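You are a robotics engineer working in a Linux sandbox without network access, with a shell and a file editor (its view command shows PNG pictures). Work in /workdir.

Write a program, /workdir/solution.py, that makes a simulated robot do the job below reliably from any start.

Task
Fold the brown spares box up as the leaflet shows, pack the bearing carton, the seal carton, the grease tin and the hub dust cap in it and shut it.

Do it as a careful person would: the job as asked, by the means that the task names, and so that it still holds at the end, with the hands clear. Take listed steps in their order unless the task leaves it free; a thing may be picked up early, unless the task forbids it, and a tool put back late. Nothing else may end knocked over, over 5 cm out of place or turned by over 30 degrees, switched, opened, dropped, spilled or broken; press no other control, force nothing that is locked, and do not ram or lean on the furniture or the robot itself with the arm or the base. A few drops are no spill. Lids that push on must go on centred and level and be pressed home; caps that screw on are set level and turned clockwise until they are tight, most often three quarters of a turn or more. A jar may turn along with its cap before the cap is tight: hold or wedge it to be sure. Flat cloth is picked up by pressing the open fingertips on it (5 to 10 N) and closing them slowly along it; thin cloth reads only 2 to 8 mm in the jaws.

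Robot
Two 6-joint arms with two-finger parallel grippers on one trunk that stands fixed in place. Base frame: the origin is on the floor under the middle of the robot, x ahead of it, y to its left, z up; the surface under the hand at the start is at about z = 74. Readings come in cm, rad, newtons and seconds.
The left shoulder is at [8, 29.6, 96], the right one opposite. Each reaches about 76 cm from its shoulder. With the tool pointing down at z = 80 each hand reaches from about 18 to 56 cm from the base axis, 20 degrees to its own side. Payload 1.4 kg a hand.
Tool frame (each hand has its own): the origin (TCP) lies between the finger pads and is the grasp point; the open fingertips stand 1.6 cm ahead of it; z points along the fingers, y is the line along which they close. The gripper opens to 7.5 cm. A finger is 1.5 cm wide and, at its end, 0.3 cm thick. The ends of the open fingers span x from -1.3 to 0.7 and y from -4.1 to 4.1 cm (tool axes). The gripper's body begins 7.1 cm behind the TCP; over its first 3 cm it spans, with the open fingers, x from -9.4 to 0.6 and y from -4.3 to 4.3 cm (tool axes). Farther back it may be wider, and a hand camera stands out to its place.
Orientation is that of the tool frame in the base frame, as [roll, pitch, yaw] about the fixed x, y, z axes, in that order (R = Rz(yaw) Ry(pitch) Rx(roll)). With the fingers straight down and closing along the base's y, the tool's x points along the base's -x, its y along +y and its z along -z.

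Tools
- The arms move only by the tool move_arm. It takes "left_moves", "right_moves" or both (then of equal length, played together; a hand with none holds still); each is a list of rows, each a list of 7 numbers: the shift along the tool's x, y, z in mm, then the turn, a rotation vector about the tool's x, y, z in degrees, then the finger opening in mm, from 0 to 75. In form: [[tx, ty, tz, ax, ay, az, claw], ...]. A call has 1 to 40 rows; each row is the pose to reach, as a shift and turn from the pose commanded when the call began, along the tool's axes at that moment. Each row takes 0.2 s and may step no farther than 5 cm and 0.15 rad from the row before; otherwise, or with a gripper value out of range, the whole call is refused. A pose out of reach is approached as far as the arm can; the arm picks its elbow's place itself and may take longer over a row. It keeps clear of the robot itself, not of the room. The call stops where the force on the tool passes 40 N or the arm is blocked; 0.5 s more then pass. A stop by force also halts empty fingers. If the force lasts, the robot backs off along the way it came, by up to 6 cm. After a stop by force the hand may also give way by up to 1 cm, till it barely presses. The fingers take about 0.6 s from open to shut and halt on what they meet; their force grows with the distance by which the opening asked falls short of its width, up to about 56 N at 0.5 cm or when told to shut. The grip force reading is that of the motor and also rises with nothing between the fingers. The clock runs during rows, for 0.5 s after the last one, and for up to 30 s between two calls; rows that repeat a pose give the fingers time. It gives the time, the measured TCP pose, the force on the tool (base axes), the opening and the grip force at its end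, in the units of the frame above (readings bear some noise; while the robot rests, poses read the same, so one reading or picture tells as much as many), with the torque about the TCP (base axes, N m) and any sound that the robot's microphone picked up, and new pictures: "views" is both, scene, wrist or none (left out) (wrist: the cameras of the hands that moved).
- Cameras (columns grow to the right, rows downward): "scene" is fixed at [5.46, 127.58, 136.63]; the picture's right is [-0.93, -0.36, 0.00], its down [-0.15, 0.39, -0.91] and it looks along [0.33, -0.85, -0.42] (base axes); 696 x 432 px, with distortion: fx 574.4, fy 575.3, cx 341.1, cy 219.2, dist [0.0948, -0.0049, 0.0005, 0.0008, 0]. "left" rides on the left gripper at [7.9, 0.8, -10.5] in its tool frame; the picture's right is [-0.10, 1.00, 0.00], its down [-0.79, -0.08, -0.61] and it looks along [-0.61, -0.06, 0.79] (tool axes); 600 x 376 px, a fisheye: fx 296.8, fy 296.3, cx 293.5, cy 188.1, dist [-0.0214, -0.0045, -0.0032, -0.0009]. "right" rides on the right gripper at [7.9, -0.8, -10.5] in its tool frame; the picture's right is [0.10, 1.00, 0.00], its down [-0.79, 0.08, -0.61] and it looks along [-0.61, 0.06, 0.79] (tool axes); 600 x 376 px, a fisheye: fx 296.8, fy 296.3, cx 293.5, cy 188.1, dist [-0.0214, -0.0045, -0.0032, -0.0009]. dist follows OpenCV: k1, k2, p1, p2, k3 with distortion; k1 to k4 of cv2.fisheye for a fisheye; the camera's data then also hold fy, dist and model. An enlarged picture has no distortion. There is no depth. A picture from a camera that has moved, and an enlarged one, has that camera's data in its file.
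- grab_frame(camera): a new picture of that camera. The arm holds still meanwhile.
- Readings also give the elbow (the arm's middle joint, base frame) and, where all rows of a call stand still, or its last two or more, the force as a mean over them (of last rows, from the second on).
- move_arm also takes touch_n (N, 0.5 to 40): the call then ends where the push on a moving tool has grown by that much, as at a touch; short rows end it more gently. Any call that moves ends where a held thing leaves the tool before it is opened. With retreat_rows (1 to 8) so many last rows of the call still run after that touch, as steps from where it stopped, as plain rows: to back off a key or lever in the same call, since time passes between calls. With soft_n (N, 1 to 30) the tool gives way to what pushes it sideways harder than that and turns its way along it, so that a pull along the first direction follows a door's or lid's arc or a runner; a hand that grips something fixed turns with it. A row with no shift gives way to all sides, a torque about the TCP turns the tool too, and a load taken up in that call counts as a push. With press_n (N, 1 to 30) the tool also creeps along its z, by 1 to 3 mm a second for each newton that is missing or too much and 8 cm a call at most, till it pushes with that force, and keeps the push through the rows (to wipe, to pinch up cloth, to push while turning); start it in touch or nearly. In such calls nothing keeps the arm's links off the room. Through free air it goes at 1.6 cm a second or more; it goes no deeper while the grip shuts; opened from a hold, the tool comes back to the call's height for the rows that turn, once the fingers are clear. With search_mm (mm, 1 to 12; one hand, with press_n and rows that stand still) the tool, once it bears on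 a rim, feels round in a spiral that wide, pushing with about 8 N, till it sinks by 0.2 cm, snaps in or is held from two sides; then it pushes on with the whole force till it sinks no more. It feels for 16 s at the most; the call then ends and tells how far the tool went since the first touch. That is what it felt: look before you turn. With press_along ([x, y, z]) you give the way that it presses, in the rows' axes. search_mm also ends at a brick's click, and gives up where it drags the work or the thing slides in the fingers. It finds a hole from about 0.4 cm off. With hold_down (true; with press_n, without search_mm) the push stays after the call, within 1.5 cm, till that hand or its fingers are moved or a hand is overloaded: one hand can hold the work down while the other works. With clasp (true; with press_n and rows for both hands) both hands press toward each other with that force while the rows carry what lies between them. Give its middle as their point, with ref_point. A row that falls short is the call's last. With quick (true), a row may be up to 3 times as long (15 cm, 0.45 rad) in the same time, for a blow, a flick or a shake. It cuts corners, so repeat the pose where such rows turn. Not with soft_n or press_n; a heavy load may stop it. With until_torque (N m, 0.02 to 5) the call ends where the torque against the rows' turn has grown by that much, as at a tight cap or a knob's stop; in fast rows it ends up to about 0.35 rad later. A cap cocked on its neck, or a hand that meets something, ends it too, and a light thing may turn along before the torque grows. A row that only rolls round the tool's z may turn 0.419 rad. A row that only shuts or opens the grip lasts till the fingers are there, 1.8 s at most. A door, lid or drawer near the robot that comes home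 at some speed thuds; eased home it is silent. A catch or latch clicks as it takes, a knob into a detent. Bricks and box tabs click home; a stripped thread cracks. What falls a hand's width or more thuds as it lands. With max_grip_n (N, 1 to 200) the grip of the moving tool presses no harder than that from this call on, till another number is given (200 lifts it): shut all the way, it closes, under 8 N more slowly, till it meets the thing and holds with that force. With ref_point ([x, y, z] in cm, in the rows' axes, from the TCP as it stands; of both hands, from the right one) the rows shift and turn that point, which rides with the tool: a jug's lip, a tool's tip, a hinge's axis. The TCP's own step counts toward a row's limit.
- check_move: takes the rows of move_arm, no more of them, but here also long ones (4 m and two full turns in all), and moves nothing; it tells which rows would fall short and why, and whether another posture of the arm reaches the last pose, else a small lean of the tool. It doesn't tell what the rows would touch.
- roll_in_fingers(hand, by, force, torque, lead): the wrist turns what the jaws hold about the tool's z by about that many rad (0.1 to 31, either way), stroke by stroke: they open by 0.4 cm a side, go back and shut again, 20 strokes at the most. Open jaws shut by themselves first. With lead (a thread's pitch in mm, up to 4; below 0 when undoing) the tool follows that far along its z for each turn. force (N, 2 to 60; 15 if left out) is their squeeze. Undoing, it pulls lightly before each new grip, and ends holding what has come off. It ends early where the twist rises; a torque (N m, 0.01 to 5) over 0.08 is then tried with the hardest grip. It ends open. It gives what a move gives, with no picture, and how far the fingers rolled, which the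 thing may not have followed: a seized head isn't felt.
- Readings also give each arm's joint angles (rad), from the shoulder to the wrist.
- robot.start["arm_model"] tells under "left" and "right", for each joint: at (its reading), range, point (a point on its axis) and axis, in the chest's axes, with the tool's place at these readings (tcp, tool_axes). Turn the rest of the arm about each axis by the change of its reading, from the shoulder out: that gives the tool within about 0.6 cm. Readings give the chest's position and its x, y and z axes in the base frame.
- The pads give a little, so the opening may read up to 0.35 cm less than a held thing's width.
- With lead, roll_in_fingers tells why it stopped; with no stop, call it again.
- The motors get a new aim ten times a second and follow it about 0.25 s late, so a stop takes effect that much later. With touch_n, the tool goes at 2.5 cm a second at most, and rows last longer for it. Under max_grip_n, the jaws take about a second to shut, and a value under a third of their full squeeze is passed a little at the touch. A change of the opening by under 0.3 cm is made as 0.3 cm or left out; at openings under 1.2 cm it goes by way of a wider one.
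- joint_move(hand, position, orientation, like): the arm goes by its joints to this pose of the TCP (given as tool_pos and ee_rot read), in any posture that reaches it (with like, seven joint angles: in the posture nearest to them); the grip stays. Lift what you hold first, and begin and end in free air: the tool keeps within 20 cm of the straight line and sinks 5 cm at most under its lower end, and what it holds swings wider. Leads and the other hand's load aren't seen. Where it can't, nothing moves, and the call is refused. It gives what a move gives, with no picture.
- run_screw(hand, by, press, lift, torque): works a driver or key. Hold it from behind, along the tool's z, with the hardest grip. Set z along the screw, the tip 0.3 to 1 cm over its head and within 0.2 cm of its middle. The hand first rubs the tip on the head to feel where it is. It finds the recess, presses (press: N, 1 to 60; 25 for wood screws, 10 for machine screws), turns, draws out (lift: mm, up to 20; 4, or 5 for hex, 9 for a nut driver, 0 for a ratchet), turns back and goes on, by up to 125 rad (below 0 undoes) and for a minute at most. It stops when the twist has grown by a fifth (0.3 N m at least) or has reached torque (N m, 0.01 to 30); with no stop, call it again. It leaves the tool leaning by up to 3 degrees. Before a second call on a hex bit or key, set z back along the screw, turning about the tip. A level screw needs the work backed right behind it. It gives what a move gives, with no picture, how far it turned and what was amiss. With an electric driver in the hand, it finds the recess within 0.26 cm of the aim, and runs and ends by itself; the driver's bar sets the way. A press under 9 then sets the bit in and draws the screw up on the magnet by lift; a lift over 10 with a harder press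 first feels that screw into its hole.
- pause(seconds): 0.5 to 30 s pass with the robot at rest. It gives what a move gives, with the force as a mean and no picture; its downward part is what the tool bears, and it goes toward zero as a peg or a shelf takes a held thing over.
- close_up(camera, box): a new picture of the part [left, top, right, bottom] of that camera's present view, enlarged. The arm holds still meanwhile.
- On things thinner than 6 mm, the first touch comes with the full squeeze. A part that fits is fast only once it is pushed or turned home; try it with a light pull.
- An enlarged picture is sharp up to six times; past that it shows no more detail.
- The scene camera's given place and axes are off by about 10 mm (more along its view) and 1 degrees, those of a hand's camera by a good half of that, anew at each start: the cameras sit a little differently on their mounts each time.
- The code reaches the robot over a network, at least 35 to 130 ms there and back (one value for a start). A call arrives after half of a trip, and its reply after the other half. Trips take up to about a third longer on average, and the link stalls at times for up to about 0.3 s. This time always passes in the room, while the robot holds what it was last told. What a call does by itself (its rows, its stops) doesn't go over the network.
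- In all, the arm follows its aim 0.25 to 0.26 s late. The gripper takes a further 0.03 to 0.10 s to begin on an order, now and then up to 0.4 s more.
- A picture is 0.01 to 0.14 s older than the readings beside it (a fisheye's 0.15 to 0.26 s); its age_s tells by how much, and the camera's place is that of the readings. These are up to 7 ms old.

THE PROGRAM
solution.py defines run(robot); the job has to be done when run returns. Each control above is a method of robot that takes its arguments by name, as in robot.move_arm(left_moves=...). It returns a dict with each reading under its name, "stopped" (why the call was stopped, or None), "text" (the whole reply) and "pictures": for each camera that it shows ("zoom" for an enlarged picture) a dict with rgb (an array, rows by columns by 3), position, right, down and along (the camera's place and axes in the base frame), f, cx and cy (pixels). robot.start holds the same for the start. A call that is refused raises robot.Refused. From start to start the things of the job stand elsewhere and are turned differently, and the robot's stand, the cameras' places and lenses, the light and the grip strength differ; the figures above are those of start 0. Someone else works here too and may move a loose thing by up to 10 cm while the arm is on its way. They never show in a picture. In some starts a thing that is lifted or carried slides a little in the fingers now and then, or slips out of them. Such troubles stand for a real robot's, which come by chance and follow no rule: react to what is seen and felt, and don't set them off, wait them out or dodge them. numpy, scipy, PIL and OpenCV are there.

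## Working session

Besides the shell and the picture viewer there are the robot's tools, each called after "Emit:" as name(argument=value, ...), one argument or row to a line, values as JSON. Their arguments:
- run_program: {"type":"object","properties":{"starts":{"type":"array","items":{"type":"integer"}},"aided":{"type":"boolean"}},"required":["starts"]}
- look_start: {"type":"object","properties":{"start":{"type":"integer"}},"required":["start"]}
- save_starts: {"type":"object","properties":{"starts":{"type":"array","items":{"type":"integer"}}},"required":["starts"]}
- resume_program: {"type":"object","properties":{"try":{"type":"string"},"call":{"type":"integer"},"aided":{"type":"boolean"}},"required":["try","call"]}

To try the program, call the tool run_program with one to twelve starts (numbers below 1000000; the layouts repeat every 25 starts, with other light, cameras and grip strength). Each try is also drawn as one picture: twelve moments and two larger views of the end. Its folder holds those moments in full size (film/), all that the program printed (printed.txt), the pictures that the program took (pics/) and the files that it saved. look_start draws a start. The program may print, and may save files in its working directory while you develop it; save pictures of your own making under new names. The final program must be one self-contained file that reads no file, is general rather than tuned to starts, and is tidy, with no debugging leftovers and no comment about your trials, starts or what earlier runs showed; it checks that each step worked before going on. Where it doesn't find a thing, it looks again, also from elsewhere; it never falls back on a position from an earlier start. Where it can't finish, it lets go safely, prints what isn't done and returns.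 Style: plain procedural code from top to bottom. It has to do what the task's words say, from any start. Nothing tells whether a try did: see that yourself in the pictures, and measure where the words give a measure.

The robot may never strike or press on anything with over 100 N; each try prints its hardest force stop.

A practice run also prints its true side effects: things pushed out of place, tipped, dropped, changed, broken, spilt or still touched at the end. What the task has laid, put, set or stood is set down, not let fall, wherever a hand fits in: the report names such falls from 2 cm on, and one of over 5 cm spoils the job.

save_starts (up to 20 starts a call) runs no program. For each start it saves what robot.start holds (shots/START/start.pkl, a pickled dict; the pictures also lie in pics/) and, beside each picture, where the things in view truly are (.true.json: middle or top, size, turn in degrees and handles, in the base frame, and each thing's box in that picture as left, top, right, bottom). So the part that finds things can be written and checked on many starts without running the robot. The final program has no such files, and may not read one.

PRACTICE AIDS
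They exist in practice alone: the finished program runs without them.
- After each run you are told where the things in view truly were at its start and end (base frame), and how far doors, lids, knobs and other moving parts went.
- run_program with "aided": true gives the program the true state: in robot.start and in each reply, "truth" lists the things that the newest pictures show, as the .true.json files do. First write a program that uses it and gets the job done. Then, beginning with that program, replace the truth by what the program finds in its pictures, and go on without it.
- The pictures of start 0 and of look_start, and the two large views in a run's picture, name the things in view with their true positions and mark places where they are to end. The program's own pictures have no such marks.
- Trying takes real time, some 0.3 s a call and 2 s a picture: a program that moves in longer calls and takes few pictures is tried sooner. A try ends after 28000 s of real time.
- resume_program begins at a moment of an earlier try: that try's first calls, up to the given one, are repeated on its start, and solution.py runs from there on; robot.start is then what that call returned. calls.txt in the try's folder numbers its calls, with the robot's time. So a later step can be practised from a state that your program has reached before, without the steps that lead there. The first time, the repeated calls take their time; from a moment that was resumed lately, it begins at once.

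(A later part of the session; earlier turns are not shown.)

```bash
cd /workdir && sed -n 620,1190p solution.py
```

```text
    points[np.sum((camera[:3, 3] - points) * normals, 1) > 0, 2] = 0.17
    pixels = project(picture, camera, points)
    along = project(picture, camera, points + 0.05 * np.cross(Z, normals)) - pixels
    across = along[:, ::-1] * [1, -1] / (np.linalg.norm(along, axis=1)[:, None] + 1e-9)
    across *= np.sign(np.sum((project(picture, camera, points + 0.05 * normals) - pixels) * across, 1))[:, None]
    offsets = np.arange(-reach - 3, reach + 3.01, 0.5)
    scan = pixels[:, None] + across[:, None] * offsets[:, None]
    value = map_coordinates(warmth, [scan[..., 1], scan[..., 0]], order=1, cval=np.nan)
    drop = np.nan_to_num(np.where((value[:, :-12] > 15) & (value[:, 12:] < -10), value[:, 4:-8] - value[:, 8:-4], 0))
    best = np.clip(drop.argmax(1), 1, drop.shape[1] - 2)
    before, peak, after = (drop[np.arange(len(best)), best + i] for i in (-1, 0, 1))
    found = (peak > 18) & (peak >= before) & (peak >= after)
    offset = offsets[best + 6] + 0.25 * (before - after) / np.minimum(before - 2 * peak + after, -1e-6)
    return points[found], (pixels + across * offset[:, None])[found], across[found]


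def fit_camera(picture, guess, reaches=(40, 30, 20, 10, 5, 3, 2)):
    """The camera's pose in the box frame from the flat blank's outline, its covariance and the edges that fit."""
    six = np.zeros(6)
    for reach in reaches:
        points, pixels, across = outline_edges(picture, guess @ nudge(six), reach)

        def misses(six):
            return np.r_[np.sum((project(picture, guess @ nudge(six), points) - pixels) * across, 1),
                         0.2 * six[:3], 4 * six[3:]]

        fit = least_squares(misses, six, loss="cauchy", f_scale=max(reach / 5, 0.5))
        six = fit.x
    return guess @ nudge(six), 0.6 * np.linalg.inv(fit.jac.T @ fit.jac), int(np.sum(np.abs(fit.fun[:-6]) < 0.8))


def search_blank(picture):
    """The camera's pose in the box frame, with no guess of where the blank lies, and the edges that fit."""
    xs, ys = np.arange(-15, 110, 0.8), np.arange(-85, 85, 0.8)
    card, table = card_and_table(top_view(picture, xs, ys, TABLE + 0.3))
    seen = card.astype(np.float32) - table
    hits = []
    for yaw in range(0, 360, 4):
        shape = np.zeros((91, 91), np.uint8)
        corners = (OUTLINE - [0, 8]) @ about(Z, yaw)[:2, :2].T / 0.8 + 45
        cv2.fillPoly(shape, [np.round(corners[:, ::-1]).astype(np.int32)], 1)
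        score = cv2.matchTemplate(seen, 2 * shape.astype(np.float32) - cv2.dilate(shape, np.ones((9, 9))), cv2.TM_CCORR)
        i, j = np.unravel_index(score.argmax(), score.shape)
        hits.append((score.max(), yaw, on_table(xs[i + 45], ys[j + 45], yaw) @ pose(-8 * Y)))
    best = max(hits, key=lambda hit: hit[0])
    turned = max((hit for hit in hits if abs(wrap(hit[1] - best[1])) > 150), key=lambda hit: hit[0])
    fits = [fit_camera(picture, inverse(hit[2]) @ picture["camera"]) for hit in (best, turned)]
    return max(fits, key=lambda fit: fit[2])


def find_fingertips(hand):
    """Correct the camera's place on the hand by where the open fingertips show against the card."""
    mount, half = ARM[hand]["mount"], opening(hand) / 2 + 0.156
    tips = np.array([[0.55, -half, 1.43], [0.55, half, 1.43]])
    picture = enlarge(hand, carry(tool_now(hand), [tip + [dx, dy, 0] for tip in tips for dx in (-3, 3) for dy in (-2, 2)]))
    red = gaussian_filter(picture["rgb"][..., 0].astype(np.float32), 1.0)
    scale, seen = picture["f"] / 14, []
    for column, row in project(picture, mount, tips):
        left, top = max(int(column - 2.2 * scale), 0), max(int(row - 2.2 * scale), 0)
        part = red[top:int(row + 2.6 * scale), left:int(column + 2.2 * scale)]
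        dark, bright = np.percentile(part, 2), np.median(part[:int(scale)])
        finger = cv2.morphologyEx((part < 0.62 * dark + 0.38 * bright).astype(np.uint8), cv2.MORPH_OPEN, np.ones((7, 7)))
        labels = cv2.connectedComponents(finger)[1]
        rows, columns = np.nonzero(labels == np.bincount(labels[-1], minlength=2)[1:].argmax() + 1)
        if len(rows) < 200 or rows.min() < 0.4 * scale:
            return False
        left, top = left + int(columns[rows.argmin()] - 0.4 * scale), top + int(rows.min() - 0.3 * scale)
        part = red[top:top + int(0.9 * scale), max(left, 0):left + int(0.9 * scale)]
        dark, bright = np.percentile(part, 5), np.median(part[:int(0.2 * scale)])
        rows, columns = np.nonzero(part < (dark + bright) / 2)
        if bright < 1.4 * dark or left < 0 or rows.min() < 2:
            return False
        end = rows < rows.min() + 0.2 * scale
        seen.append([left + columns[end].mean(), top + rows[end].mean()])
    fit = least_squares(lambda six: np.r_[(project(picture, mount @ nudge(six), tips) - seen).ravel() / 0.5,
                                          six[:3] / 0.8, six[3:] / 0.008], np.zeros(6))
    if fit.cost < 15:
        ARM[hand]["mount"] = mount @ nudge(fit.x)
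        for view in STATE["views"]:
            view["age"] = 0
        adjust()
    return fit.cost < 15


def adjust():
    """Fit the errors of both arms and the blank's places to all views of the flat blank."""
    views, places = STATE["views"], STATE["places"]
    size = np.r_[ERROR_SIZE, ERROR_SIZE, np.tile([30.0, 30.0, 60.0], len(places))]
    values = np.r_[ARM["left"]["errors"], ARM["right"]["errors"], np.ravel(places)]
    mean = np.r_[np.zeros(60), np.ravel(places)]

    def miss(view, values):
        hand, first = view["hand"], 30 * HANDS.index(view["hand"])
        camera = true_tool(hand, view["q"], view["lean"], values[first:first + 30]) @ ARM[hand]["mount"]
        off = inverse(on_table(*values[60:].reshape(-1, 3)[view["place"]]) @ view["camera"]) @ camera
        return view["weight"] @ np.r_[off[:3, 3], turn_vector(off[:3, :3])]

    for _ in range(3):
        normal, pull = np.diag(size ** -2), (mean - values) / size ** 2
        for view in views:
            first, now = 30 * HANDS.index(view["hand"]), miss(view, values)
            if "slope" not in view or view["age"] < 6:
                view["slope"] = np.zeros((6, 33))
                view["free"] = np.r_[first:first + 30, 60 + 3 * view["place"] + np.arange(3)]
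                for k, index in enumerate(view["free"]):
                    view["slope"][:, k] = (miss(view, values + 1e-5 * (np.arange(len(values)) == index)) - now) / 1e-5
            view["age"] += 1
            view["miss"] = np.linalg.norm(now)
            trust = 1 / (1 + (view["miss"] / 5) ** 2) if view["age"] > 2 else 1
            normal[np.ix_(view["free"], view["free"])] += trust * view["slope"].T @ view["slope"]
            pull[view["free"]] -= trust * view["slope"].T @ now
        values = values + np.linalg.solve(normal, pull)
    ARM["left"]["errors"], ARM["right"]["errors"] = values[:30], values[30:60]
    places[:] = values[60:].reshape(-1, 3).tolist()
    BOX["place"] = np.array(places[-1])
    for hand in HANDS:
        ARM[hand]["aim"] = true_tool(hand, ARM[hand]["q"], 0)


def balance_colours(hand, picture, camera):
    """Nudge a camera's colour gains so that the card of the flat blank shows its usual brown."""
    pixels = top_view(dict(picture, camera=camera), np.arange(-7, 8), np.arange(-18, 35), 0.3).reshape(-1, 3)
    pixels = pixels[(pixels[:, 0] > 70) & (pixels[:, 0] < 250)]
    if len(pixels) > 200:
        ARM[hand]["gains"] *= (CARD_COLOUR / np.median(pixels / np.maximum(pixels[:, 1:2], 1), 0)) ** 0.3


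def sight_blank(hand):
    """Add a view of the flat blank to the calibration. A blank that has moved gets a new place."""
    picture, places = snap(hand), STATE["places"]
    known = sum(view["hand"] == hand for view in STATE["views"])
    camera, spread, edges = fit_camera(picture, inverse(box_frame()) @ picture["camera"]) if places else (None, None, 0)
    if edges < 110:
        camera, spread, edges = max((camera, spread, edges), search_blank(picture), key=lambda fit: fit[2])
    if edges < 70:
        return False
    balance_colours(hand, picture, camera)
    frame = picture["camera"] @ inverse(camera)
    if not places or (known >= 3 and gap(frame, box_frame())[0] > 2.0):
        places.append([frame[0, 3], frame[1, 3], np.degrees(np.arctan2(frame[1, 0], frame[0, 0]))])
    spread = spread + np.diag(np.r_[[0.05] * 3, [0.0015] * 3] ** 2)
    STATE["views"].append(dict(hand=hand, q=read_joints(hand), lean=read_lean(hand), camera=camera, age=0,
                               place=len(places) - 1, weight=np.linalg.cholesky(np.linalg.inv(spread)).T))
    adjust()
    return True


def learn_friction(hand):
    arm = ARM[hand]
    lag = (joint_angles(hand, arm["command"]) - read_joints(hand)) * arm["lean"]
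    arm["lags"].append(np.where(np.abs(arm["lean"]) == 1, lag, arm["friction"]))
    arm["friction"] = np.clip(0.92 * np.median(arm["lags"], 0), 0.002, 0.04)


def calibrate():
    """Look at the flat blank from several postures of each arm, and at the fingertips."""
    STATE.update(views=[], places=[])
    BOX.update(angles=dict.fromkeys(PANELS, 0.0), mirror=1, pinched=dict.fromkeys(PANELS, 0))
    for hand in HANDS:
        ARM[hand]["mount"] = inverse(read_tool(hand)) @ camera_pose(STATE["robot"].start["pictures"][hand])
        ARM[hand].update(lags=[ARM[hand]["friction"]], gains=np.ones(3))
    for hand in HANDS:
        swing(hand, rest_pose(hand), 75)
    postures = [((32, 10, 99), 0, 0, 35), ((36, 2, 90), 10, 0, 0), ((42, 12, 88), 15, 20, 75),
                ((40, -4, 87), 25, -20, -60), ((30, 4, 86), 0, -25, 20), ((44, 4, 88), 35, 25, -20),
                ((40, 14, 86), 5, -15, -70), ((36, -6, 88), 20, 10, 85)]
    for hand in HANDS:
        s = SIDE[hand]
        for (x, y, z), lean_out, lean_side, roll in postures:
            swing(hand, hand_pose(hand, [x, y * s, z], lean_out, lean_side * s, roll * s), rest=2)
            learn_friction(hand)
            sight_blank(hand)
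        if sum(view["hand"] == hand for view in STATE["views"]) < 5:
            raise Failed("the flat box was not found")
        for y in (1, 23, 4, 20):
            spot = carry(box_frame(), y * Y)
            away = spot - [6, 30 * s, TABLE]
            lean_out = np.clip(3 * (np.linalg.norm(away) - 42), 0, 45)
            tip = spot + 5 * (np.cos(np.radians(lean_out + 30)) * Z - np.sin(np.radians(lean_out + 30)) * unit(away))
            goal = hand_pose(hand, tip + 1.5 * Z, lean_out)
            if slack(solve(hand, goal)) > 0.03:
                swing(hand, raised(goal, 4))
                go({hand: [goal]}, rest=2)
                found = find_fingertips(hand)
                sight_blank(hand)
                go({hand: [raised(goal, 5)]})
                if found:
                    break
        else:
            raise Failed(f"the {hand} fingertips were not seen")
        swing(hand, rest_pose(hand))
    BOX["mirror"] = 1 if np.cos(np.radians(BOX["place"][2])) < 0 else -1
    BOX["hands"] = HANDS[::BOX["mirror"]]


# ---------------------------------------------------------------- following the box while it is folded

PLAIN = dict(f=300.0, cx=400.0, cy=230.0)


def plain_view(hand):
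    """A new picture with straight lines kept straight, and which of its pixels show the room rather than the fingers."""
    picture, arm = snap(hand), ARM[hand]
    if "unwarp" not in arm:
        rays = np.stack([*np.meshgrid(np.arange(800) - PLAIN["cx"], np.arange(460) - PLAIN["cy"]), np.full((460, 800), PLAIN["f"])], -1)
        arm["unwarp"] = project(picture, np.eye(4), rays).astype(np.float32)
    free = cv2.remap(np.ones(picture["rgb"].shape[:2], np.uint8), arm["unwarp"], None, cv2.INTER_NEAREST)
    for finger in np.split(finger_balls(opening(hand)), 2):
        points = [ball[:3] + ball[3] * way for ball in finger for way in (X, Y, Z, -X, -Y, -Z, 1.7 * np.sign(ball[1]) * Y + X)]
        cv2.fillConvexPoly(free, cv2.convexHull(project(PLAIN, arm["mount"], points).astype(np.int32)), 0)
    free[380:] = free[312:, 280:520] = 0
    return dict(PLAIN, rgb=cv2.remap(picture["rgb"], arm["unwarp"], None, cv2.INTER_LINEAR), free=cv2.erode(free, np.ones((5, 5))),
                camera=picture["camera"])


def ramp(value, low, high):
    return np.clip((value - low) / (high - low), 0, 1)


def leave_out(view, corners):
    outline = project(view, view["camera"], corners)
    cv2.fillConvexPoly(view["free"], cv2.convexHull(np.clip(outline, -3000, 3000).astype(np.int32)), 0)


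def box_view(hand):
    """A plain view with +1 where it shows card and -1 where it shows the table; the parts are left out."""
    view = plain_view(hand)
    for name, part in PARTS.items():
        if "place" in part:
            leave_out(view, part_corners(name, part["place"]))
    r, g, b = np.moveaxis(cv2.blur(view["rgb"].astype(np.float32), (3, 3)), -1, 0)
    warmth = (r - b) / (r + b + 20)
    view["signs"] = (ramp(warmth, 0.05, 0.13) * (r < 1.9 * g) - ramp(-warmth, 0.02, 0.08)) * view["free"]
    return view


def cover(signs, outlines):
    """The sum of the signs under convex outlines (pixels), and the number of pixels there."""
    mask = np.zeros(signs.shape, np.uint8)
    for outline in outlines:
        cv2.fillConvexPoly(mask, cv2.convexHull((16 * np.clip(outline, -3000, 3000)).astype(np.int32)), 1, shift=4)
    area = cv2.countNonZero(mask)
    return cv2.mean(signs, mask)[0] * area, area


def box_cover(views, place, angles, key="signs"):
    frames, frame = panel_frames(angles), box_frame(place)
    slabs = [carry(frame @ frames[name], panel["slab"]) for name, panel in PANELS.items()]
    cuts = np.cumsum([len(slab) for slab in slabs])[:-1]
    return sum(cover(view[key], np.split(project(view, view["camera"], np.vstack(slabs)), cuts))[0] for view in views)


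def climb(score, best, steps, rounds):
    """Raise a score by trying steps along each number, halving the steps in each round."""
    best, steps = np.array(best, float), np.diag(steps)
    value = score(best)
    for _ in range(rounds):
        before = None
        while before is None or np.any(before != best):
            before = best
            for step in [*steps, *-steps, None]:
                trial = 2 * best - before if step is None else best + step
                new = score(trial)
                if new > value:
                    best, value = trial, new
        steps = steps / 2
    return best, value


def fit_box(views, names=()):
    """The box's place and the angles of the named panels that match its outline in the views best."""
    frame, known = on_table(*BOX["place"]), np.array([BOX["angles"][name] for name in names], float)
    in_a_row = all(PANELS[name]["crease"][0] == 0 for name in names)
    summed = np.tri(len(names)) if in_a_row else np.eye(len(names))  # panels in a row are searched by their angles to the table
    single = np.linalg.inv(summed)

    def state(values):
        middle = carry(frame, [values[0], values[1] + 6, 0])
        yaw = BOX["place"][2] + values[2]
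        return np.r_[(middle - about(Z, yaw) @ (6 * Y))[:2], yaw], {**BOX["angles"], **dict(zip(names, single @ values[3:]))}
< truncated lines 281-283 >
...es)) - 2 * np.abs(single @ values[3:] - known).sum() - 15 * np.abs(values[:3]).sum()

    fits = []
    for angles in (known, 0 * known, 0 * known + 88) if names else (known,):
        values = np.r_[0, 0, 0, summed @ angles]
        for _ in range(2):
            values[:3] = climb(lambda place: score(np.r_[place, values[3:]]), values[:3], (3, 3, 8), 4)[0]
            for i, way in enumerate(summed.T):
                values = max([values] + [values + np.r_[0, 0, 0, (angle - single[i] @ values[3:]) * way]
                                         for angle in range(-18, 110, 6)], key=score)
        fits.append(climb(score, values, (0.4, 0.4, 1.2) + (4,) * len(names), 4))
    return state(max(fits, key=lambda fit: fit[1])[0])


def viewpoint(hand, target, height, distances):
    """A free pose from which a hand's camera sees a point at a slant, above its fingers."""
    things = cKDTree(obstacles())
    for distance, turned in product(distances, (0, -25, 25)):
        heading = about(Z, bearing(hand, target) + turned * SIDE[hand])
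        rotation = heading @ about(Y, 20 - np.degrees(np.arctan2(distance, height))) @ DOWN
        sight = height * Z - distance * heading @ X
        tool = pose(target + sight, rotation) @ pose(-ARM[hand]["mount"][:3, 3])
        q, past_body = solve(hand, tool), target[0] + sight[0] * (BODY_TOP - target[2]) / height > BODY_FRONT + 2
        if past_body and slack(q) > 0.1 and clearance(hand, q, 7.5, things)[0] > 2:
            return tool
    return rest_pose(hand)


def look(*names):
    """Look at the box with both hands' cameras; update its place and the angles of the named panels."""
    for height in (30, 38, 24):
        for hand in sorted(HANDS, key=lambda hand: ARM[hand]["aim"][2, 3]):
            swing(hand, viewpoint(hand, carry(box_frame(), (0, 6, 3)), height, (26, 32, 20, 38, 14, 8, 2)), rest=2)
        views = [box_view(hand) for hand in HANDS]
        place, angles = fit_box(views, names)
        seen = box_cover([dict(view, free=view["free"].astype(np.float32)) for view in views], place, angles, "free")
        share = box_cover(views, place, angles) / max(seen, 1)
        if seen > 20000 and share > 0.7:
            BOX.update(place=place, angles=angles)
            return
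    raise Failed("the box was not found")


def check_box(hand):
    """Make sure by one picture that the box still lies where it was seen."""
    view = box_view(hand)
    place, angles = fit_box([view])
    gain = box_cover([view], place, angles) - box_cover([view], BOX["place"], angles)
    if gain > 3000 and np.linalg.norm((place - BOX["place"]) * (1, 1, 0.3)) > (1.3 if angles["lid"] < 10 else 2.2):
        raise Failed("the box has moved")


# ---------------------------------------------------------------- finding the parts

def part_maps(view, xs, ys, slope):
    """On a level grid: where the view reaches, what isn't bare table, what isn't card either, and each part's colour."""
    eye, grid = view["camera"][:3, 3], np.stack(np.meshgrid(xs, ys, indexing="ij"), -1)
    frames = panel_frames(BOX["angles"])
    for name, panel in PANELS.items():
        corners = carry(box_frame() @ frames[name], panel["corners"])
        if corners[:, 2].max() > TABLE + 8 and carry(inverse(view["camera"]), corners)[:, 2].min() > 1:
            leave_out(view, corners + 0.2 * (corners - corners.mean(0)))
    for name, part in PARTS.items():
        if "packed" in part:
            leave_out(view, part_corners(name, part["place"]))
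    rgb = cv2.GaussianBlur(top_view(view, xs, ys, TABLE + 1.5).astype(np.float32), (0, 0), 0.7)
    free = top_view(dict(view, rgb=view["free"].astype(np.float32)), xs, ys, TABLE + 1.5) > 0.99
    free &= (np.linalg.norm(grid - eye[:2], axis=-1) < slope * (eye[2] - TABLE)) & (grid[..., 0] > BODY_FRONT + 1.5)
    free = cv2.erode(free.astype(np.uint8), np.ones((3, 3))) > 0
    r, g, b = np.moveaxis(rgb, -1, 0)
    light = r + g + b + 30
    tone = np.stack([(r - b) / light, (2 * g - r - b) / light, 0.12 * np.log(light)], -1)
    card, table = card_and_table(rgb)
    table &= free
    usual = np.median(tone[table], 0) if table.any() else np.zeros(3)
    coarse = (int(np.ptp(ys) / 1.5), int(np.ptp(xs) / 1.5))
    ground = median_filter(cv2.resize(np.where(table[..., None], tone, usual), coarse, interpolation=cv2.INTER_AREA), (11, 11, 1))
    warm, green, bright = np.moveaxis(tone - cv2.resize(ground, (len(ys), len(xs))), -1, 0)
    busy = ramp(np.sqrt(warm ** 2 + green ** 2 + np.maximum(bright, 0) ** 2), 0.025, 0.05)
    card &= free & (cKDTree(box_dots()[:, :2]).query(grid, distance_upper_bound=6)[0] < 6)
    if card.any():  # in warm light bright metal is brownish too, but paler
        card &= tone[..., 0] > 0.6 * np.median(tone[card, 0])
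    card = cv2.dilate(cv2.morphologyEx(card.astype(np.uint8), cv2.MORPH_OPEN, np.ones((5, 5))), np.ones((3, 3)))
    colours = [ramp(-tone[..., 1], 0.08, 0.16) * (r > b), ramp(-warm, 0.04, 0.1), ramp(green, 0.08, 0.2)]  # red, blue, green
    maps = {name: 2 * colour - 0.3 for name, colour in zip(PARTS, colours)}
    maps["hub dust cap"] = 0.3 * ramp(bright, 0.02, 0.06) - sum(colours)
    maps.update(free=1, busy=busy, thing=busy * (1 - card))
    return {key: (layer * free).astype(np.float32) for key, layer in maps.items()}


def blob_score(name, maps, step):
    """How much each place looks like a part: a patch of its size and colour with bare ground round it."""
    radius = np.hypot(*np.meshgrid(*[np.arange(-int(6 / step), int(6 / step) + 1) * step] * 2))
    rim = 4.5 if PARTS[name]["square"] else 3.6
    ring, total = (radius > rim) & (radius < rim + 1.3), {key: sum(layers[key] for layers in maps) for key in ("free", "thing", name)}

    def spread(layer, where):
        return cv2.filter2D(layer.astype(np.float32), -1, where / where.sum(), borderType=cv2.BORDER_CONSTANT)

    def mean(key, where):
        return spread(total[key], where) / np.maximum(spread(total["free"], where), 0.8)

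    unseen = 1 - spread(total["free"] > 0, ring)
    return mean("thing", radius < 2.2) - 2.5 * mean("thing", ring) - 0.8 * unseen + np.minimum(2 * mean(name, radius < 3.2), 0.5)


def survey():
    """Look over the table from several places, and from more if a part is missing.

    Notes where the table is bare, where the parts that are not yet packed lie and which hand is to take them."""
    xs, ys, maps = np.arange(14, 86, 0.4), np.arange(-72, 72, 0.4), []
    grid = np.stack(np.meshgrid(xs, ys, indexing="ij"), -1)
    for places in (((26, 42, 1, 10), (26, 14, 1, 0), (44, 10, 14, 0), (44, 40, 14, 5)),
                   ((24, 52, 1, 25), (38, 52, 8, 20), (48, 27, 20, 0), (36, 2, 14, -20))):
        for hand in HANDS:
            to_rest(OTHER[hand])
            for x, y, lean, heading in places:
                tip = [x, y * SIDE[hand], 99]
                swing(hand, hand_pose(hand, tip, lean, 0, heading * SIDE[hand] - bearing(hand, tip)), 75, rest=2)
                maps.append(part_maps(plain_view(hand), xs, ys, 1.7))
        to_rest(HANDS[-1])
        taken, missing = np.zeros(grid.shape[:2], bool), []
        for name, part in PARTS.items():
            if "packed" not in part:
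                known = np.linalg.norm(grid - part["place"][:2], axis=-1) < 3.5 if "place" in part else 0
                score = np.where(taken, 0, blob_score(name, maps, 0.4) + (-0.3 if part.get("missed") else 0.2) * known)
                best = np.unravel_index(score.argmax(), score.shape)
                if score[best] < (0.9 if len(maps) == 8 else 0.6):
                    missing.append(name)
                    continue
                part["place"] = np.r_[grid[best], 0]
            taken |= np.linalg.norm(grid - part["place"][:2], axis=-1) < 5
        if not missing:
            break
    else:
        raise Failed(f"the {missing[0]} was not found")
    busy = 2 * sum(layers["busy"] for layers in maps) >= sum(layers["free"] for layers in maps)
    STATE["busy"] = cKDTree(grid[median_filter(busy, 5) & ~taken])
    if not any("packed" in part for part in PARTS.values()):
        for i, part in enumerate(sorted(PARTS.values(), key=lambda part: -part["place"][1])):
            part["hand"] = HANDS[i // 2]


def on_floor(place):
    """A place on the table as x and y of the box frame."""
    return carry(inverse(box_frame()), np.r_[place[:2], TABLE])[:2]


def is_inside(place):
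    x, y = on_floor(place)
    return abs(x) < 6.3 and -6.5 < y < 6.8


def sight_part(name, search):
    """Measure a part's place in one picture of its hand's camera, searching round the known place or only at it."""
    part, step = PARTS[name], 0.15
    view, start = plain_view(part["hand"]), part["place"]
    xs, ys = (np.arange(-16, 16, step) + start[i] for i in (0, 1))
    maps, grid = part_maps(view, xs, ys, 6), np.stack(np.meshgrid(xs, ys, indexing="ij"), -1)
    signs, eye = 2 * maps["thing"] - maps["free"], view["camera"][:3, 3]

    def covered(place):
        rays = part_corners(name, place) - eye
        spots = eye + rays * (TABLE + 1.5 - eye[2]) / rays[:, 2:]
        return cover(signs, [(spots[:, 1::-1] - (ys[0], xs[0])) / step])

    if search:
        score = blob_score(name, [maps], step) - 0.01 * np.linalg.norm(grid - start[:2], axis=-1)
        start = np.r_[grid[np.unravel_index(score.argmax(), score.shape)], 0]
    place, value = max((climb(lambda place: covered(place)[0], start + turned * Z, (0.6, 0.6, 10), 4)
                        for turned in ((0, 30, 60) if search and part["square"] else (0,))), key=lambda fit: fit[1])
    least = (0.1 if is_inside(place) else 0.4) * covered(place)[1]  # in the box, the walls may hide some of it
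    if value <= least or (score.max() < 0.6 if search else np.linalg.norm((place - start)[:2]) > 2):
        return False
    part["place"] = place
    return True


def find_part(name):
    """Look down on a part from above and measure its place."""
    part, hand = PARTS[name], PARTS[name]["hand"]
    for height in (30, 24):
        swing(hand, viewpoint(hand, np.r_[part["place"][:2], TABLE + 1], height, (10, 15, 20, 25, 30, 36, 4, -2, -7)), 75, rest=2)
        part["missed"] = not sight_part(name, True)
        if not part["missed"]:
            return
    raise Failed(f"the {name} is not where it was")


# ---------------------------------------------------------------- hand poses in the box frame

def aim_at(at, along, camera, point=(0, 0, 1.6)):
    """Pose of a tool that points along a way, its camera to one side and its point at a place (all box frame)."""
    z = unit(along)
    x = unit(camera - np.dot(camera, z) * z)
    return box_frame() @ pose(at, np.column_stack([x, BOX["mirror"] * np.cross(z, x), z])) @ pose(-np.asarray(point, float))


def slant(toward, degrees):
    """A way that leans from straight down toward a level way."""
    return np.sin(np.radians(degrees)) * unit(toward) - np.cos(np.radians(degrees)) * Z


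def astride(way, at, tilt, point=(0, 0, 1.6)):
    """Pose of jaws that close across a crease, the fingers tilted outward over it and leaning along it."""
    along = slant(way["out"], tilt) * np.cos(np.radians(way["lean"])) + way["toward"] * np.sin(np.radians(way["lean"]))
    return aim_at(at + way["shift"] * way["toward"], along, -way["toward"], point)


def inner_tip(way, width):
    """The middle of the rounded end of the finger that is on the floor panel's side, in the tool frame."""
    side = -np.sign(astride(way, 0 * Z, 0)[:3, 1] @ from_box(way["out"]))
    return np.array([0.5 * np.sign(way["lean"]), side * (width / 2 + 0.16), 1.44])


def outer_tip(way, width):
    return inner_tip(way, width) * [1, -1, 1]


def on_panel(name, angle, inside):
    """The point so far inside the free edge of a panel that is folded by the angle."""
    panel, angles = PANELS[name], dict.fromkeys(PANELS, 0.0)
    angles[name] = angle
    return carry(panel_frames(angles)[name], panel["crease"] + (panel["length"] - inside) * panel["out"])


def box_dots(but=None):
    frames = panel_frames(BOX["angles"])
    return np.vstack([carry(box_frame() @ frames[name], panel["dots"]) for name, panel in PANELS.items() if name != but])


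def room(hand, tool, dots):
    """How well a pose suits an arm: the least of its margins to joint ends, the robot's body, the table and the dots."""
    q = solve(hand, tool)
    balls = np.vstack([HAND_BALLS, (-8.4, 0, -5.2, 1.5)])
    link = about(Z, -SIDE[hand] * np.degrees(q[0])) @ about(Y, np.degrees(sum(q[1:4]))) @ Z
    centres = np.vstack([carry(tool, balls[:, :3]), carry(tool, [-4.4, 0, -16.63]) - 7.4 * link])
    radii = np.r_[balls[:, 3], 3.5]
    body = from_body(centres) - radii
    things = cdist(centres, dots).min(1) - radii
    return min(25 * (slack(q) - 0.05), body.min() - 2, 5 * (np.min(centres[:, 2] - radii) - TABLE - 0.4), 4 * (things.min() - 0.4))


def best_way(name, spots, places, leans, press=0):
    """The hand, its side, lean and place along a crease that leave the most room at the spots (point, tilt) and can press."""
    out, best = PANELS[name]["out"], dict(margin=-99, score=-99)
    shifts = [box_frame(place) @ inverse(box_frame()) for place in places]
    dots = [carry(shift, box_dots(name)) for shift in shifts]
    aside = 4 if name.endswith("side") else 2 if name == "inner wall" else 3.5
    for hand, toward, lean, shift in product(HANDS, (np.cross(out, Z), np.cross(Z, out)), leans, (0, aside, -aside)):
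        way = dict(hand=hand, out=out, toward=toward, lean=lean, shift=shift)
        q = joint_angles(hand, astride(way, *spots[-1]))
        cost, margin = 0.04 * abs(lean) + 0.1 * abs(shift) + 0.7 * give(hand, q, 1.6 * Z, -press * Z)[1], 6
        for (at, tilt), i in product(spots, range(len(places))):
            if margin - cost > best["score"]:
                margin = min(margin, room(hand, shifts[i] @ astride(way, at, tilt), dots[i]))
        if margin - cost > best["score"]:
            best = dict(way, margin=margin, score=margin - cost)
    return best


def come_over(way, tool, grip):
    """Send the other hand to its rest, bring this one to a pose over the box and see that the box is still there."""
    if way.get("margin", 0) < -3:
        raise Failed("the panel is out of reach")
    to_rest(OTHER[way["hand"]])
    swing(way["hand"], tool, grip, rest=2)
    check_box(way["hand"])


def expect_card(hand):
    if not 0.08 < opening(hand) < 0.9:
        raise Failed(f"the {hand} hand missed the card")


def hold_down(hand, at, force, along, camera, check=False):
    """Press the shut fingertips on a point of the box and leave them there."""
    tool = aim_at(np.asarray(at, float), along, camera)
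    swing(hand, raised(tool, 8), 0, rest=2)
    if check:
        check_box(hand)
    go({hand: [raised(tool, 1)]})
    go({hand: [tool] + [(tool, 0, -share * force * Z) for share in (0.3, 0.6, 1)]}, speed=4)


def let_go(hand):
    tool = ARM[hand]["aim"]
    go({hand: [(tool, 0, 0 * Z), raised(tool, 1), raised(backed(tool, 7), 1)]})
```

```bash
cd /workdir && sed -n 1190,1560p solution.py
```

```text
# ---------------------------------------------------------------- sliding the box to where the hands reach a step best

SIDES = ("near side", "far side")
# Where the box lies (x, y, turn) for each step, for a lid that lies to the right.
STATIONS = FOR_SIDES, FOR_FRONT, FOR_WINGS, FOR_LID = (42, -3, 134), (40, 5.2, 167), (30.3, 18, 226), (39, 2.5, 202)


def change_to(station):
    """The slide and turn that bring the box to a station."""
    x, y, yaw = station
    change = np.array([x, y, yaw] if BOX["mirror"] > 0 else [x, -y, 180 - yaw]) - BOX["place"]
    return np.r_[change[:2], wrap(change[2])]


def swept_ground():
    """Points on the table that the box passes over on its way through all the stations."""
    stops = [BOX["place"]] + [BOX["place"] + change_to(station) for station in STATIONS]
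    flat = np.vstack([panel["dots"] for panel in PANELS.values()])
    return cKDTree(np.vstack([carry(box_frame(place), flat)[:, :2] for a, b in zip(stops, stops[1:]) for place in np.linspace(a, b, 8)]))


def is_at(station):
    """Whether the box lies at a station. When something was just out of reach, it has to lie there more exactly."""
    change, share = change_to(station), 0.3 if STATE.pop("out of reach", False) else 1
    return np.linalg.norm(change[:2]) < 2 * share and abs(change[2]) < 4.5 * share


def slide_flat(change):
    """Press a fingertip on each end of the flat blank and slide it along the table."""
    spots = [[(0, -17.7), (11.4, -12), (-11.4, -12), (0, -11.8)], [(0, 34), (-10.4, 26), (10.4, 26), (0, 28), (0, 20)]]
    dots, paths = box_dots(), {}
    for share in (1, 0.7, 0.4):
        places, paths = [BOX["place"] + part * change for part in np.linspace(0, share, 7)], {}
        for hand, choices in zip(BOX["hands"], spots):
            for spot in choices:
                tips = [carry(box_frame(place), (*spot, 0.3)) for place in places]
                path = [hand_pose(hand, tip, np.clip(2.5 * (span(hand, tip) - 40), 0, 40)) for tip in tips]
                if hand not in paths and min(room(hand, tool, dots) for tool in path) > 1:
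                    paths[hand] = path
        if len(paths) == 2:
            break
    else:
        raise Failed("the flat box is out of reach")
    to_rest(HANDS[1])
    for hand, path in paths.items():
        swing(hand, raised(path[0], 4), 0)
    go({hand: [raised(path[0], 1), path[0], (path[0], 0, -8 * Z)] for hand, path in paths.items()}, speed=4)
    for hand, path in paths.items():
        ways = np.gradient([tool[:3, 3] for tool in path], axis=0)
        paths[hand] = [(tool, 0, 3.5 * way / (np.linalg.norm(way) + 0.1) - 8 * Z) for tool, way in zip(path, ways)]
    go(paths, speed=6, rest=2)
    go({hand: [(path[-1][0], 0, 0 * Z), raised(path[-1][0], 5)] for hand, path in paths.items()})
    BOX["place"] = BOX["place"] + 0.85 * share * change


def slide_to(station, handles=SIDES):
    """Slide the box to a station: by a side wall, once one stands. In a locked box it is eased outward, out of the wing's way."""
    change, outward = change_to(station), 3 * (BOX["angles"]["front wall"] > 82)
    handles = [name for name in handles if BOX["angles"][name] > 55]
    if not handles:
        return slide_flat(change)
    places, ways = [BOX["place"] + share * change for share in np.linspace(0, 1, 9)], []
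    for name in handles:
        at, tilt = on_panel(name, BOX["angles"][name], 2), min(BOX["angles"][name], 88) - 90 - outward
        ways.append(dict(best_way(name, [(at, tilt), (at + 5 * Z, tilt)], places[::4], (0, 15, -15, 30)), at=at, tilt=tilt))
    way = max(ways, key=lambda way: way["score"])
    hand, tool = way["hand"], astride(way, way["at"], way["tilt"])
    come_over(way, raised(backed(tool, 3.5), 2), 35)
    go({hand: [backed(tool, 3.5), tool, (tool, 0)]}, speed=6, rest=2, max_grip_n=200)
    expect_card(hand)
    path = [box_frame(place) @ inverse(box_frame()) @ tool for place in places]
    BOX["place"] = places[-1]
    go({hand: [raised(tool, 0.15) for tool in path] + path[-1:]}, speed=9, rest=2)
    go({hand: [(path[-1], 30), backed(path[-1], 5)]})


# ---------------------------------------------------------------- folding a panel whose neighbour lies on the table

def pinch_up(name):
    """Press one fingertip on the neighbour, close the other on the panel's edge and tilt the hand, which lifts the edge.

    Tells whether the edge was felt between the fingers all the way up."""
    length, edge, start = PANELS[name]["length"], on_panel(name, 0, 0), on_panel(name, 0, 3.5)
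    way = best_way(name, [(on_panel(name, 57, length / 2), 57), (start + 5 * Z, -5), (start, -5)], [BOX["place"]], (0, 8, -8, 14, 20), 26)
    hand, inward, width, shut = way["hand"], -from_box(way["out"]), length + 1.15, 10 * length - 7
    wide, firm, held_to = width + 0.8, 26 - 2 * min(ARM[hand]["stops"], 2), 0

    def at(height, tilt, width, inside):
        return astride(way, edge - (inside + 0.16) * way["out"] + height * Z, tilt, inner_tip(way, width))

    come_over(way, at(5.5, -5, wide, width), 10 * wide)
    ARM[hand]["touch"] = inner_tip(way, 3)
    go({hand: [at(1.2, -5, wide, width)]})
    go({hand: [at(0.5, -4.5, wide, width)] + [(at(0.4, -3.5, wide, width), 10 * wide, -push * Z) for push in (6, 13, 19, firm - 3)]},
       speed=3, rest=1)
    go({hand: [(at(0.4, -3.5, width, width), shut)]}, speed=30, rest=5, max_grip_n=20)
    for tilt, press, push, rest in ((3, firm, 7, 0), (11, firm, 7, 0), (20, firm, 5, 3), (21, 18, 2, 3), (22, 13, 0, 3),
                                    (40, 20, 1, 0), (57, 14, 0, 1), (30, 12, 0, 0)):
        width = opening(hand)
        if tilt in (21, 22) and width < shut / 10 + 0.7:
            continue  # the fingertip has slid into the crease already
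        ARM[hand]["touch"] = inner_tip(way, width)
        go({hand: [(at(0.3, tilt, width, width + 0.008 * min(tilt, 44)), shut, push * inward - press * Z)]}, speed=4, rest=rest)
        if STATE["reading"][hand + "_finger_force"] < 2.5 and opening(hand) < shut / 10 + 0.25:
            break
        held_to = max(held_to, tilt)
    width = opening(hand)
    go({hand: [(at(0.3, tilt, width, width + 0.3), 10 * width + 2, -8 * Z), (at(0.3, tilt, width + 1.5, width + 0.3), 10 * width + 15),
               (at(0.4, tilt, width + 1.5, width + 0.3), 10 * width + 15, 0 * Z), at(4.5, 10, width + 1.5, width + 0.3)]}, speed=6)
    ARM[hand]["touch"] = 1.6 * Z
    return held_to == 57


def lift(name):
    """Tell whether a panel stands high enough to be taken by its faces, and pinch it up if not.

    A small angle is hard to see, so after one good pinch or two poor ones the panel gets the benefit of the doubt."""
    if BOX["angles"][name] > (7 if BOX["pinched"][name] >= 1 else 33):
        BOX["angles"][name] = max(BOX["angles"][name], 24)
        return True
    BOX["pinched"][name] += 1 if pinch_up(name) else 0.5
    return False


def face_grip(name, way, angle):
    """Pose that holds a panel by its faces at an angle; below 68 degrees the jaws scissor it."""
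    tilt = max(angle - 90, -22)
    across = 2.0 * np.sin(np.radians(90 + tilt - angle))
    return astride(way, on_panel(name, angle, 2.0) + across / 2 * slant(way["out"], 90 + tilt), tilt)


def grip_and_bend(name, way, most):
    """Take a lifted panel by its faces and bend it to the angle most."""
    hand, begin, press = way["hand"], BOX["angles"][name], -6 * Z
    tool, width = face_grip(name, way, begin), 20 * np.sin(np.radians(max(68 - begin, 0)))
    come_over(way, raised(backed(tool, 2.5), 3), width + 16)
    BOX["pinched"][name] = 0
    go({hand: [backed(tool, 2.5), tool]}, speed=5, rest=1)
    go({hand: [(tool, width + 3), (tool, 0, press / 2)]}, speed=4, rest=1, max_grip_n=20)
    go({hand: [(face_grip(name, way, angle), 0, press) for angle in np.linspace(begin, max(begin, 68), 7)[1:]]},
       speed=4, rest=2, max_grip_n=200)
    expect_card(hand)
    go({hand: [face_grip(name, way, angle) for angle in np.linspace(max(begin, 68), most, 10)[1:]]}, speed=7, rest=3)
    expect_card(hand)


def crease(name):
    """Bend a lifted panel right over and bear down on it, so that it springs back only to upright: a wing a little past it."""
    begin, (most, last, force) = BOX["angles"][name], (150, 93, 24) if name.endswith("side") else (154, 99, 18)
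    first = (on_panel(name, begin, 1.2), max(begin - 90, -22))
    spots = [(on_panel(name, most, 2), most - 90), (first[0] + 4 * Z, first[1]), first, (on_panel(name, 105, 2), 15)]
    way = best_way(name, spots, [BOX["place"]], (0, 15, -15, 30))
    hand, inward = way["hand"], -from_box(way["out"])
    grip_and_bend(name, way, most)
    tool = face_grip(name, way, most)
    go({hand: [(tool, 0, 6 * inward - 15 * Z), (tool, 0, 7 * inward - force * Z)]}, speed=5, rest=25, may_stop=True)
    go({hand: [(tool, 0, -6 * Z)]})
    *path, tool = [face_grip(name, way, angle) for angle in np.linspace(most, last, 6)[1:]]
    go({hand: [*path, tool, (tool, 0, 0 * Z), (tool, 35), tool, backed(tool, 4)]})
    BOX["angles"].update({other: -17 for other, panel in PANELS.items() if panel["parent"] == name}, **{name: most - 62})


# ---------------------------------------------------------------- the ears

def ear_grip(name, angle, flip):
    """Pose that holds an ear by its faces from above, the camera toward the ear's end (flip 1) or its crease (-1)."""
    panel = PANELS[name]
    frame = panel_frames({**BOX["angles"], name: angle, panel["parent"]: 87})[name]
    up = PANELS[panel["parent"]]["out"]
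    at = carry(frame, panel["crease"] + (3.8 + 0.5 * flip) * panel["out"] + 0.8 * up)
    return aim_at(at, frame[:3, :3] @ -up, flip * frame[:3, :3] @ panel["out"])


def turn_ear(name, hand):
    """Roll an ear inward and keep it there a while, so that it springs back only as far as its wall's place."""
    most = 162 if "back" in name else 152
    begin, dots, best = BOX["angles"][name], box_dots(), (0, 0)
    for flip in (1, -1):
        for angle in np.linspace(begin, most, 60):
            if room(hand, ear_grip(name, angle, flip), dots) < -1.2:
                break
            best = max(best, (angle, flip))
    most, flip = best
    if most < 125:
        raise Failed(f"the {name} is out of reach")
    tool = ear_grip(name, begin, flip)
    swing(hand, raised(tool, 4.5), 32)
    go({hand: [backed(tool, 2.5), tool, (tool, 0)]}, speed=6, rest=2, max_grip_n=200)
    expect_card(hand)
    go({hand: [ear_grip(name, angle, flip) for angle in np.linspace(begin, most, 16)[1:]]}, speed=9, rest=25)
    BOX["angles"][name] = most - 65
    *path, tool = [ear_grip(name, angle, flip) for angle in np.linspace(most, most - 63, 7)[1:]]
    go({hand: [*path, tool, (tool, 24), tool, backed(tool, 5)]}, speed=9)


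def turn_ears(names, hand):
    """Turn ears in with one hand while the other holds the end of the box that is on its own side."""
    holder = OTHER[hand]
    at = np.array([0, -11 if holder == BOX["hands"][0] else 29, 0.3])
    to_rest(hand)
    hold_down(holder, at, 10, slant(-at[1] * Y, 20), carry(inverse(box_frame()), [6, 30 * SIDE[holder], TABLE]) - at, check=True)
    for name in names:
        turn_ear(name, hand)
    let_go(holder)


# ---------------------------------------------------------------- the front wall

LATCHED = {"front wall": 90, "wall top": 84, "inner wall": 96, "near front ear": 90, "far front ear": 90}


def front_way(shift):
    return dict(hand=BOX["hands"][0], out=-Y, toward=-X, lean=0, shift=shift)


def hold_floor():
    hold_down(BOX["hands"][1], (1.5, 2.8, 0.3), 22, slant(-Y, 25), X)


def raise_front():
    """Bend the inner wall over, then pull the front wall upright by it."""
    way = front_way(0)
    hand = way["hand"]

    def grip(front, total):
        frame = panel_frames({**BOX["angles"], "front wall": front, "wall top": 0, "inner wall": total - front})["inner wall"]
        return astride(way, carry(frame, [0, -18.24, 0.15]), total - 90)

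    grip_and_bend("inner wall", way, 120)
    go({hand: [(grip(0, total), 0, 0 * Z) for total in (110, 100)]})
    BOX["angles"]["inner wall"] = 100
    hold_floor()
    for low, high, push in ((0, 30, 4 * Z), (30, 88, 4 * from_box(Y) + 4 * Z)):
        go({hand: [(grip(front, 100 + front / 22), 0, push) for front in np.linspace(low, high, 7)[1:]]}, speed=6, rest=1)
    tool = grip(55, 112)
    go({hand: [(grip(77, 107), 0, 0 * Z), grip(66, 109), tool, (tool, 45), tool, backed(tool, 4.5)]})
    BOX["angles"].update({"front wall": 40, "inner wall": 56})
    let_go(OTHER[hand])


def roll_over():
    """Push the front wall upright with one finger, roll the inner wall down with the other and press till the tabs click."""
    way, inward = front_way(-4), from_box(Y)
    hand = way["hand"]

    def at(y, z, tilt, width, push=0, down=0, lean=0):
        tool = astride(dict(way, lean=lean), np.array([0, y - 9.15, z]), tilt, outer_tip(way, width))
        return tool, 10 * width, push * inward - down * Z

    def rolled(angle, push, down):
        cos, sin = np.cos(np.radians(angle)), np.sin(np.radians(angle))
        outer = np.array([-0.56, 3.0])
        across = np.array([-0.52 - 3.2 * cos + 0.31 * sin, 6.11 + 3.2 * sin + 0.31 * cos]) - outer
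        return at(*outer, -np.degrees(np.arctan2(across[1], across[0])), np.linalg.norm(across) - 0.32, push, down)

    to_rest(OTHER[hand])
    swing(hand, at(-9, 13, -35, 5)[0], 50, rest=2)
    check_box(hand)
    hold_floor()
    go({hand: [at(-11, 9, -45, 5), at(-10, 3.2, -52, 5), at(-6, 3.2, -52, 5, 1), at(-3, 3.2, -52, 5, 1, 1)]})
    go({hand: [rolled(160, 1, 2)] + [rolled(angle, 0, 5 if angle < 200 else 8) for angle in range(170, 230, 10)]}, speed=4, rest=2)
    go({hand: [at(-0.4, 2.7, -5, 2.2, 1, 8)]}, speed=3, rest=1)
    go({hand: [(at(-0.3, 2.6, 0, 0.96)[0], 0, -8 * Z)]}, speed=3, rest=4, max_grip_n=200)
    STATE["clicks"] = 0
    if opening(hand) < 1.3:
        tool = at(-0.3, 1.3, 0, 0.96, lean=-18)[0]
        go({hand: [(at(-0.3, 1.8, 0, 0.96, lean=-10)[0], 13, -3 * Z)]}, speed=4, rest=1)
        ARM[hand]["touch"] = np.array([-8.5, 0, -6.1])
        go({hand: [(tool, 13, -force * Z) for force in (8, 18, 25)]}, speed=3, rest=2)
        seating = 2  # strokes of the jaws that follow the clicks and work the tabs right down
        for grip in (7.5, 7, 6, 0, 0, 0):
            if seating:
                clicked = STATE["clicks"] >= 2
                go({hand: [(tool, 0 if clicked else grip)]}, speed=30, rest=5)
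                go({hand: [(tool, 13)]}, speed=30, rest=5)
                seating -= clicked
        go({hand: [(tool, 13, 0 * Z)]}, speed=5)
        ARM[hand]["touch"] = 1.6 * Z
    tool = ARM[hand]["aim"]
    go({hand: [(tool, 30, 0 * Z), raised(tool, 9)]})
    if STATE["clicks"]:
        BOX["angles"].update(LATCHED)
    let_go(OTHER[hand])


# ---------------------------------------------------------------- the back wall and the lid

def raise_lid():
    """Take the flap and by it fold the lid's crease, then the back wall's, then the flap's own."""
    holder, hand = BOX["hands"]
    way = dict(hand=hand, out=Y, toward=-X, lean=38, shift=0)

    def grip(back, lid, flap, pull=0):
        frames = panel_frames({**BOX["angles"], "back wall": back, "lid": lid, "lid flap": flap})
        tool = astride(way, carry(frames["lid flap"], [0, 34.3, 0.15]), back + lid + flap - 90)
        return tool, 0, pull * from_box(frames["lid"][:3, 1])

    grip_and_bend("lid flap", way, 68)
    go({hand: [grip(0, 0, 68)]})
    BOX["angles"]["lid flap"] = 68
    hold_down(holder, (0, 11.5, 0.3), 15, slant(Y, 20), about(Z, 300) @ X)
    go({hand: [(grip(0, lid, 70 - lid)[0], 0, 2 * Z) for lid in (10, 20, 30, 40, 55)]}, speed=6, rest=1)
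    go({hand: [grip(0, 40, 30), grip(0, 22, 48)]}, speed=6)
    BOX["angles"].update({"lid": 22, "lid flap": 48})
    let_go(holder)
    hold_down(holder, (0, -2, 0.3), 22, [0.05, 0.63, -1], -Y)
    go({hand: [grip(0, 35, 35), grip(0, 50, 20), grip(20, 50, 0, 5), grip(45, 42, -15, 4), grip(70, 32, -15, 5), grip(88, 25, -15, 6)]},
       speed=6, rest=2)
    go({hand: [grip(65, 22, -5), grip(45, 18, 15), grip(33, 14, 40), grip(33, 14, 70), grip(33, 14, 105)]}, rest=2)
    tool = grip(36, 18, 55)[0]
    go({hand: [tool, (tool, 35), tool, backed(tool, 5)]})
    BOX["angles"].update({"back wall": 24, "lid": 23, "lid flap": 51})
    let_go(holder)


def on_top(z, tilt, width, down):
    """Waypoint with one fingertip on the front of the lid and the other over the wall top, which ends the push."""
    way = dict(out=Y, toward=-X, lean=0, shift=0)
    return astride(way, np.array([0, -6.3, z]), tilt, outer_tip(way, width)), 10 * width, -down * Z


def shut_lid():
    """One hand pushes the back wall and the lid over and backs them; the other tucks the flap in and presses the lid home."""
    front, rear = BOX["hands"]
    forward, way = -from_box(Y), dict(out=Y, toward=-X, lean=0, shift=0)
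    leaning = dict(way, lean=25)

    def behind(y, z, tilt, width=0, push=0):
        return astride(leaning, np.array([0, y, z]), tilt, inner_tip(leaning, width)), 10 * width, push * forward

    def backing(y, tilt, push):
        return astride(leaning, np.array([0, y, 3.4]), tilt, outer_tip(leaning, 7.3)), 73, push * forward

    def fork(lid, flap, push=0):
        frames = panel_frames({**BOX["angles"], "back wall": 90, "lid": lid, "lid flap": flap})
        lower = carry(frames["lid flap"], [0, 34.75, -0.16])
        across = carry(frames["lid"], [0, 30.25, -0.16]) - lower
        width = np.linalg.norm(across) - 0.32
        tool = astride(way, lower, np.degrees(np.arctan2(across[2], across[1])), inner_tip(way, width))
        return tool, 10 * width, push * from_box(frames["lid flap"][:3, 2])

    stop = astride(way, np.array([0, -9.6, 3.5]), 55)
    come_over(dict(hand=front), raised(backed(stop, 4), 5), 0)
    swing(rear, behind(26, 7, -55)[0], 0)
    go({front: [backed(stop, 3), stop], rear: [behind(23, 7.3, -63), behind(19, 7.5, -70)]})
    go({front: [stop, (stop, 0, -1.5 * forward)], rear: [behind(14, 8.5, -68, 0, 2), behind(9.2, 10, -68, 0, 2)]}, speed=6, rest=1)
    go({rear: [backing(12, -68, 1), backing(9.6, -66, 2), backing(9.5, -44, 2)]}, speed=4, rest=1)
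    go({front: [(backed(stop, 6), 40, 0 * Z), raised(backed(stop, 6), 11), raised(fork(54, 51)[0], 3)]})
    steps = ((63, 51, 0), (65, 78, 2.5), (69, 98, 4.5), (71, 104, 5), (78, 103, 4.5))
    go({front: [fork(*step) for step in steps], rear: [backing(9.5, -44, 1 + 0.6 * step[2]) for step in steps]}, speed=3, rest=1)
    go({front: [on_top(8.9, 20, 3.2, 1), on_top(7, 0, 2.3, 3), on_top(5.8, 0, 2.3, 8)], rear: [backing(9.5, -44, 1)]}, speed=4, rest=3)
    go({front: [on_top(6, 0, 2.3, 0), on_top(14, 0, 2.3, 0), on_top(22, 0, 2.3, 0)],
        rear: [backing(14, -55, 0), behind(20, 8, -62), behind(26, 7, -55)]})
    BOX["angles"].update({"back wall": 44, "lid": 25})  # the arms keep clear of an open lid till it is seen to be shut


def press_lid():
    hand = BOX["hands"][0]
    come_over(dict(hand=hand), on_top(14, 0, 2.3, 0)[0], 23)
    go({hand: [on_top(7, 0, 2.3, 3), on_top(5.8, 0, 2.3, 8)]}, speed=4, rest=3)
    go({hand: [on_top(6, 0, 2.3, 0), on_top(14, 0, 2.3, 0)]})


# ---------------------------------------------------------------- carrying the parts

def part_grip(place, heading, lean):
    """Pose of jaws round a part that lies on the table, the fingers leaning toward a heading."""
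    return backed(pose([place[0], place[1], TABLE + 0.85 + 0.005 * lean], about(Z, heading) @ about(Y, -lean) @ DOWN), 1.1)
```

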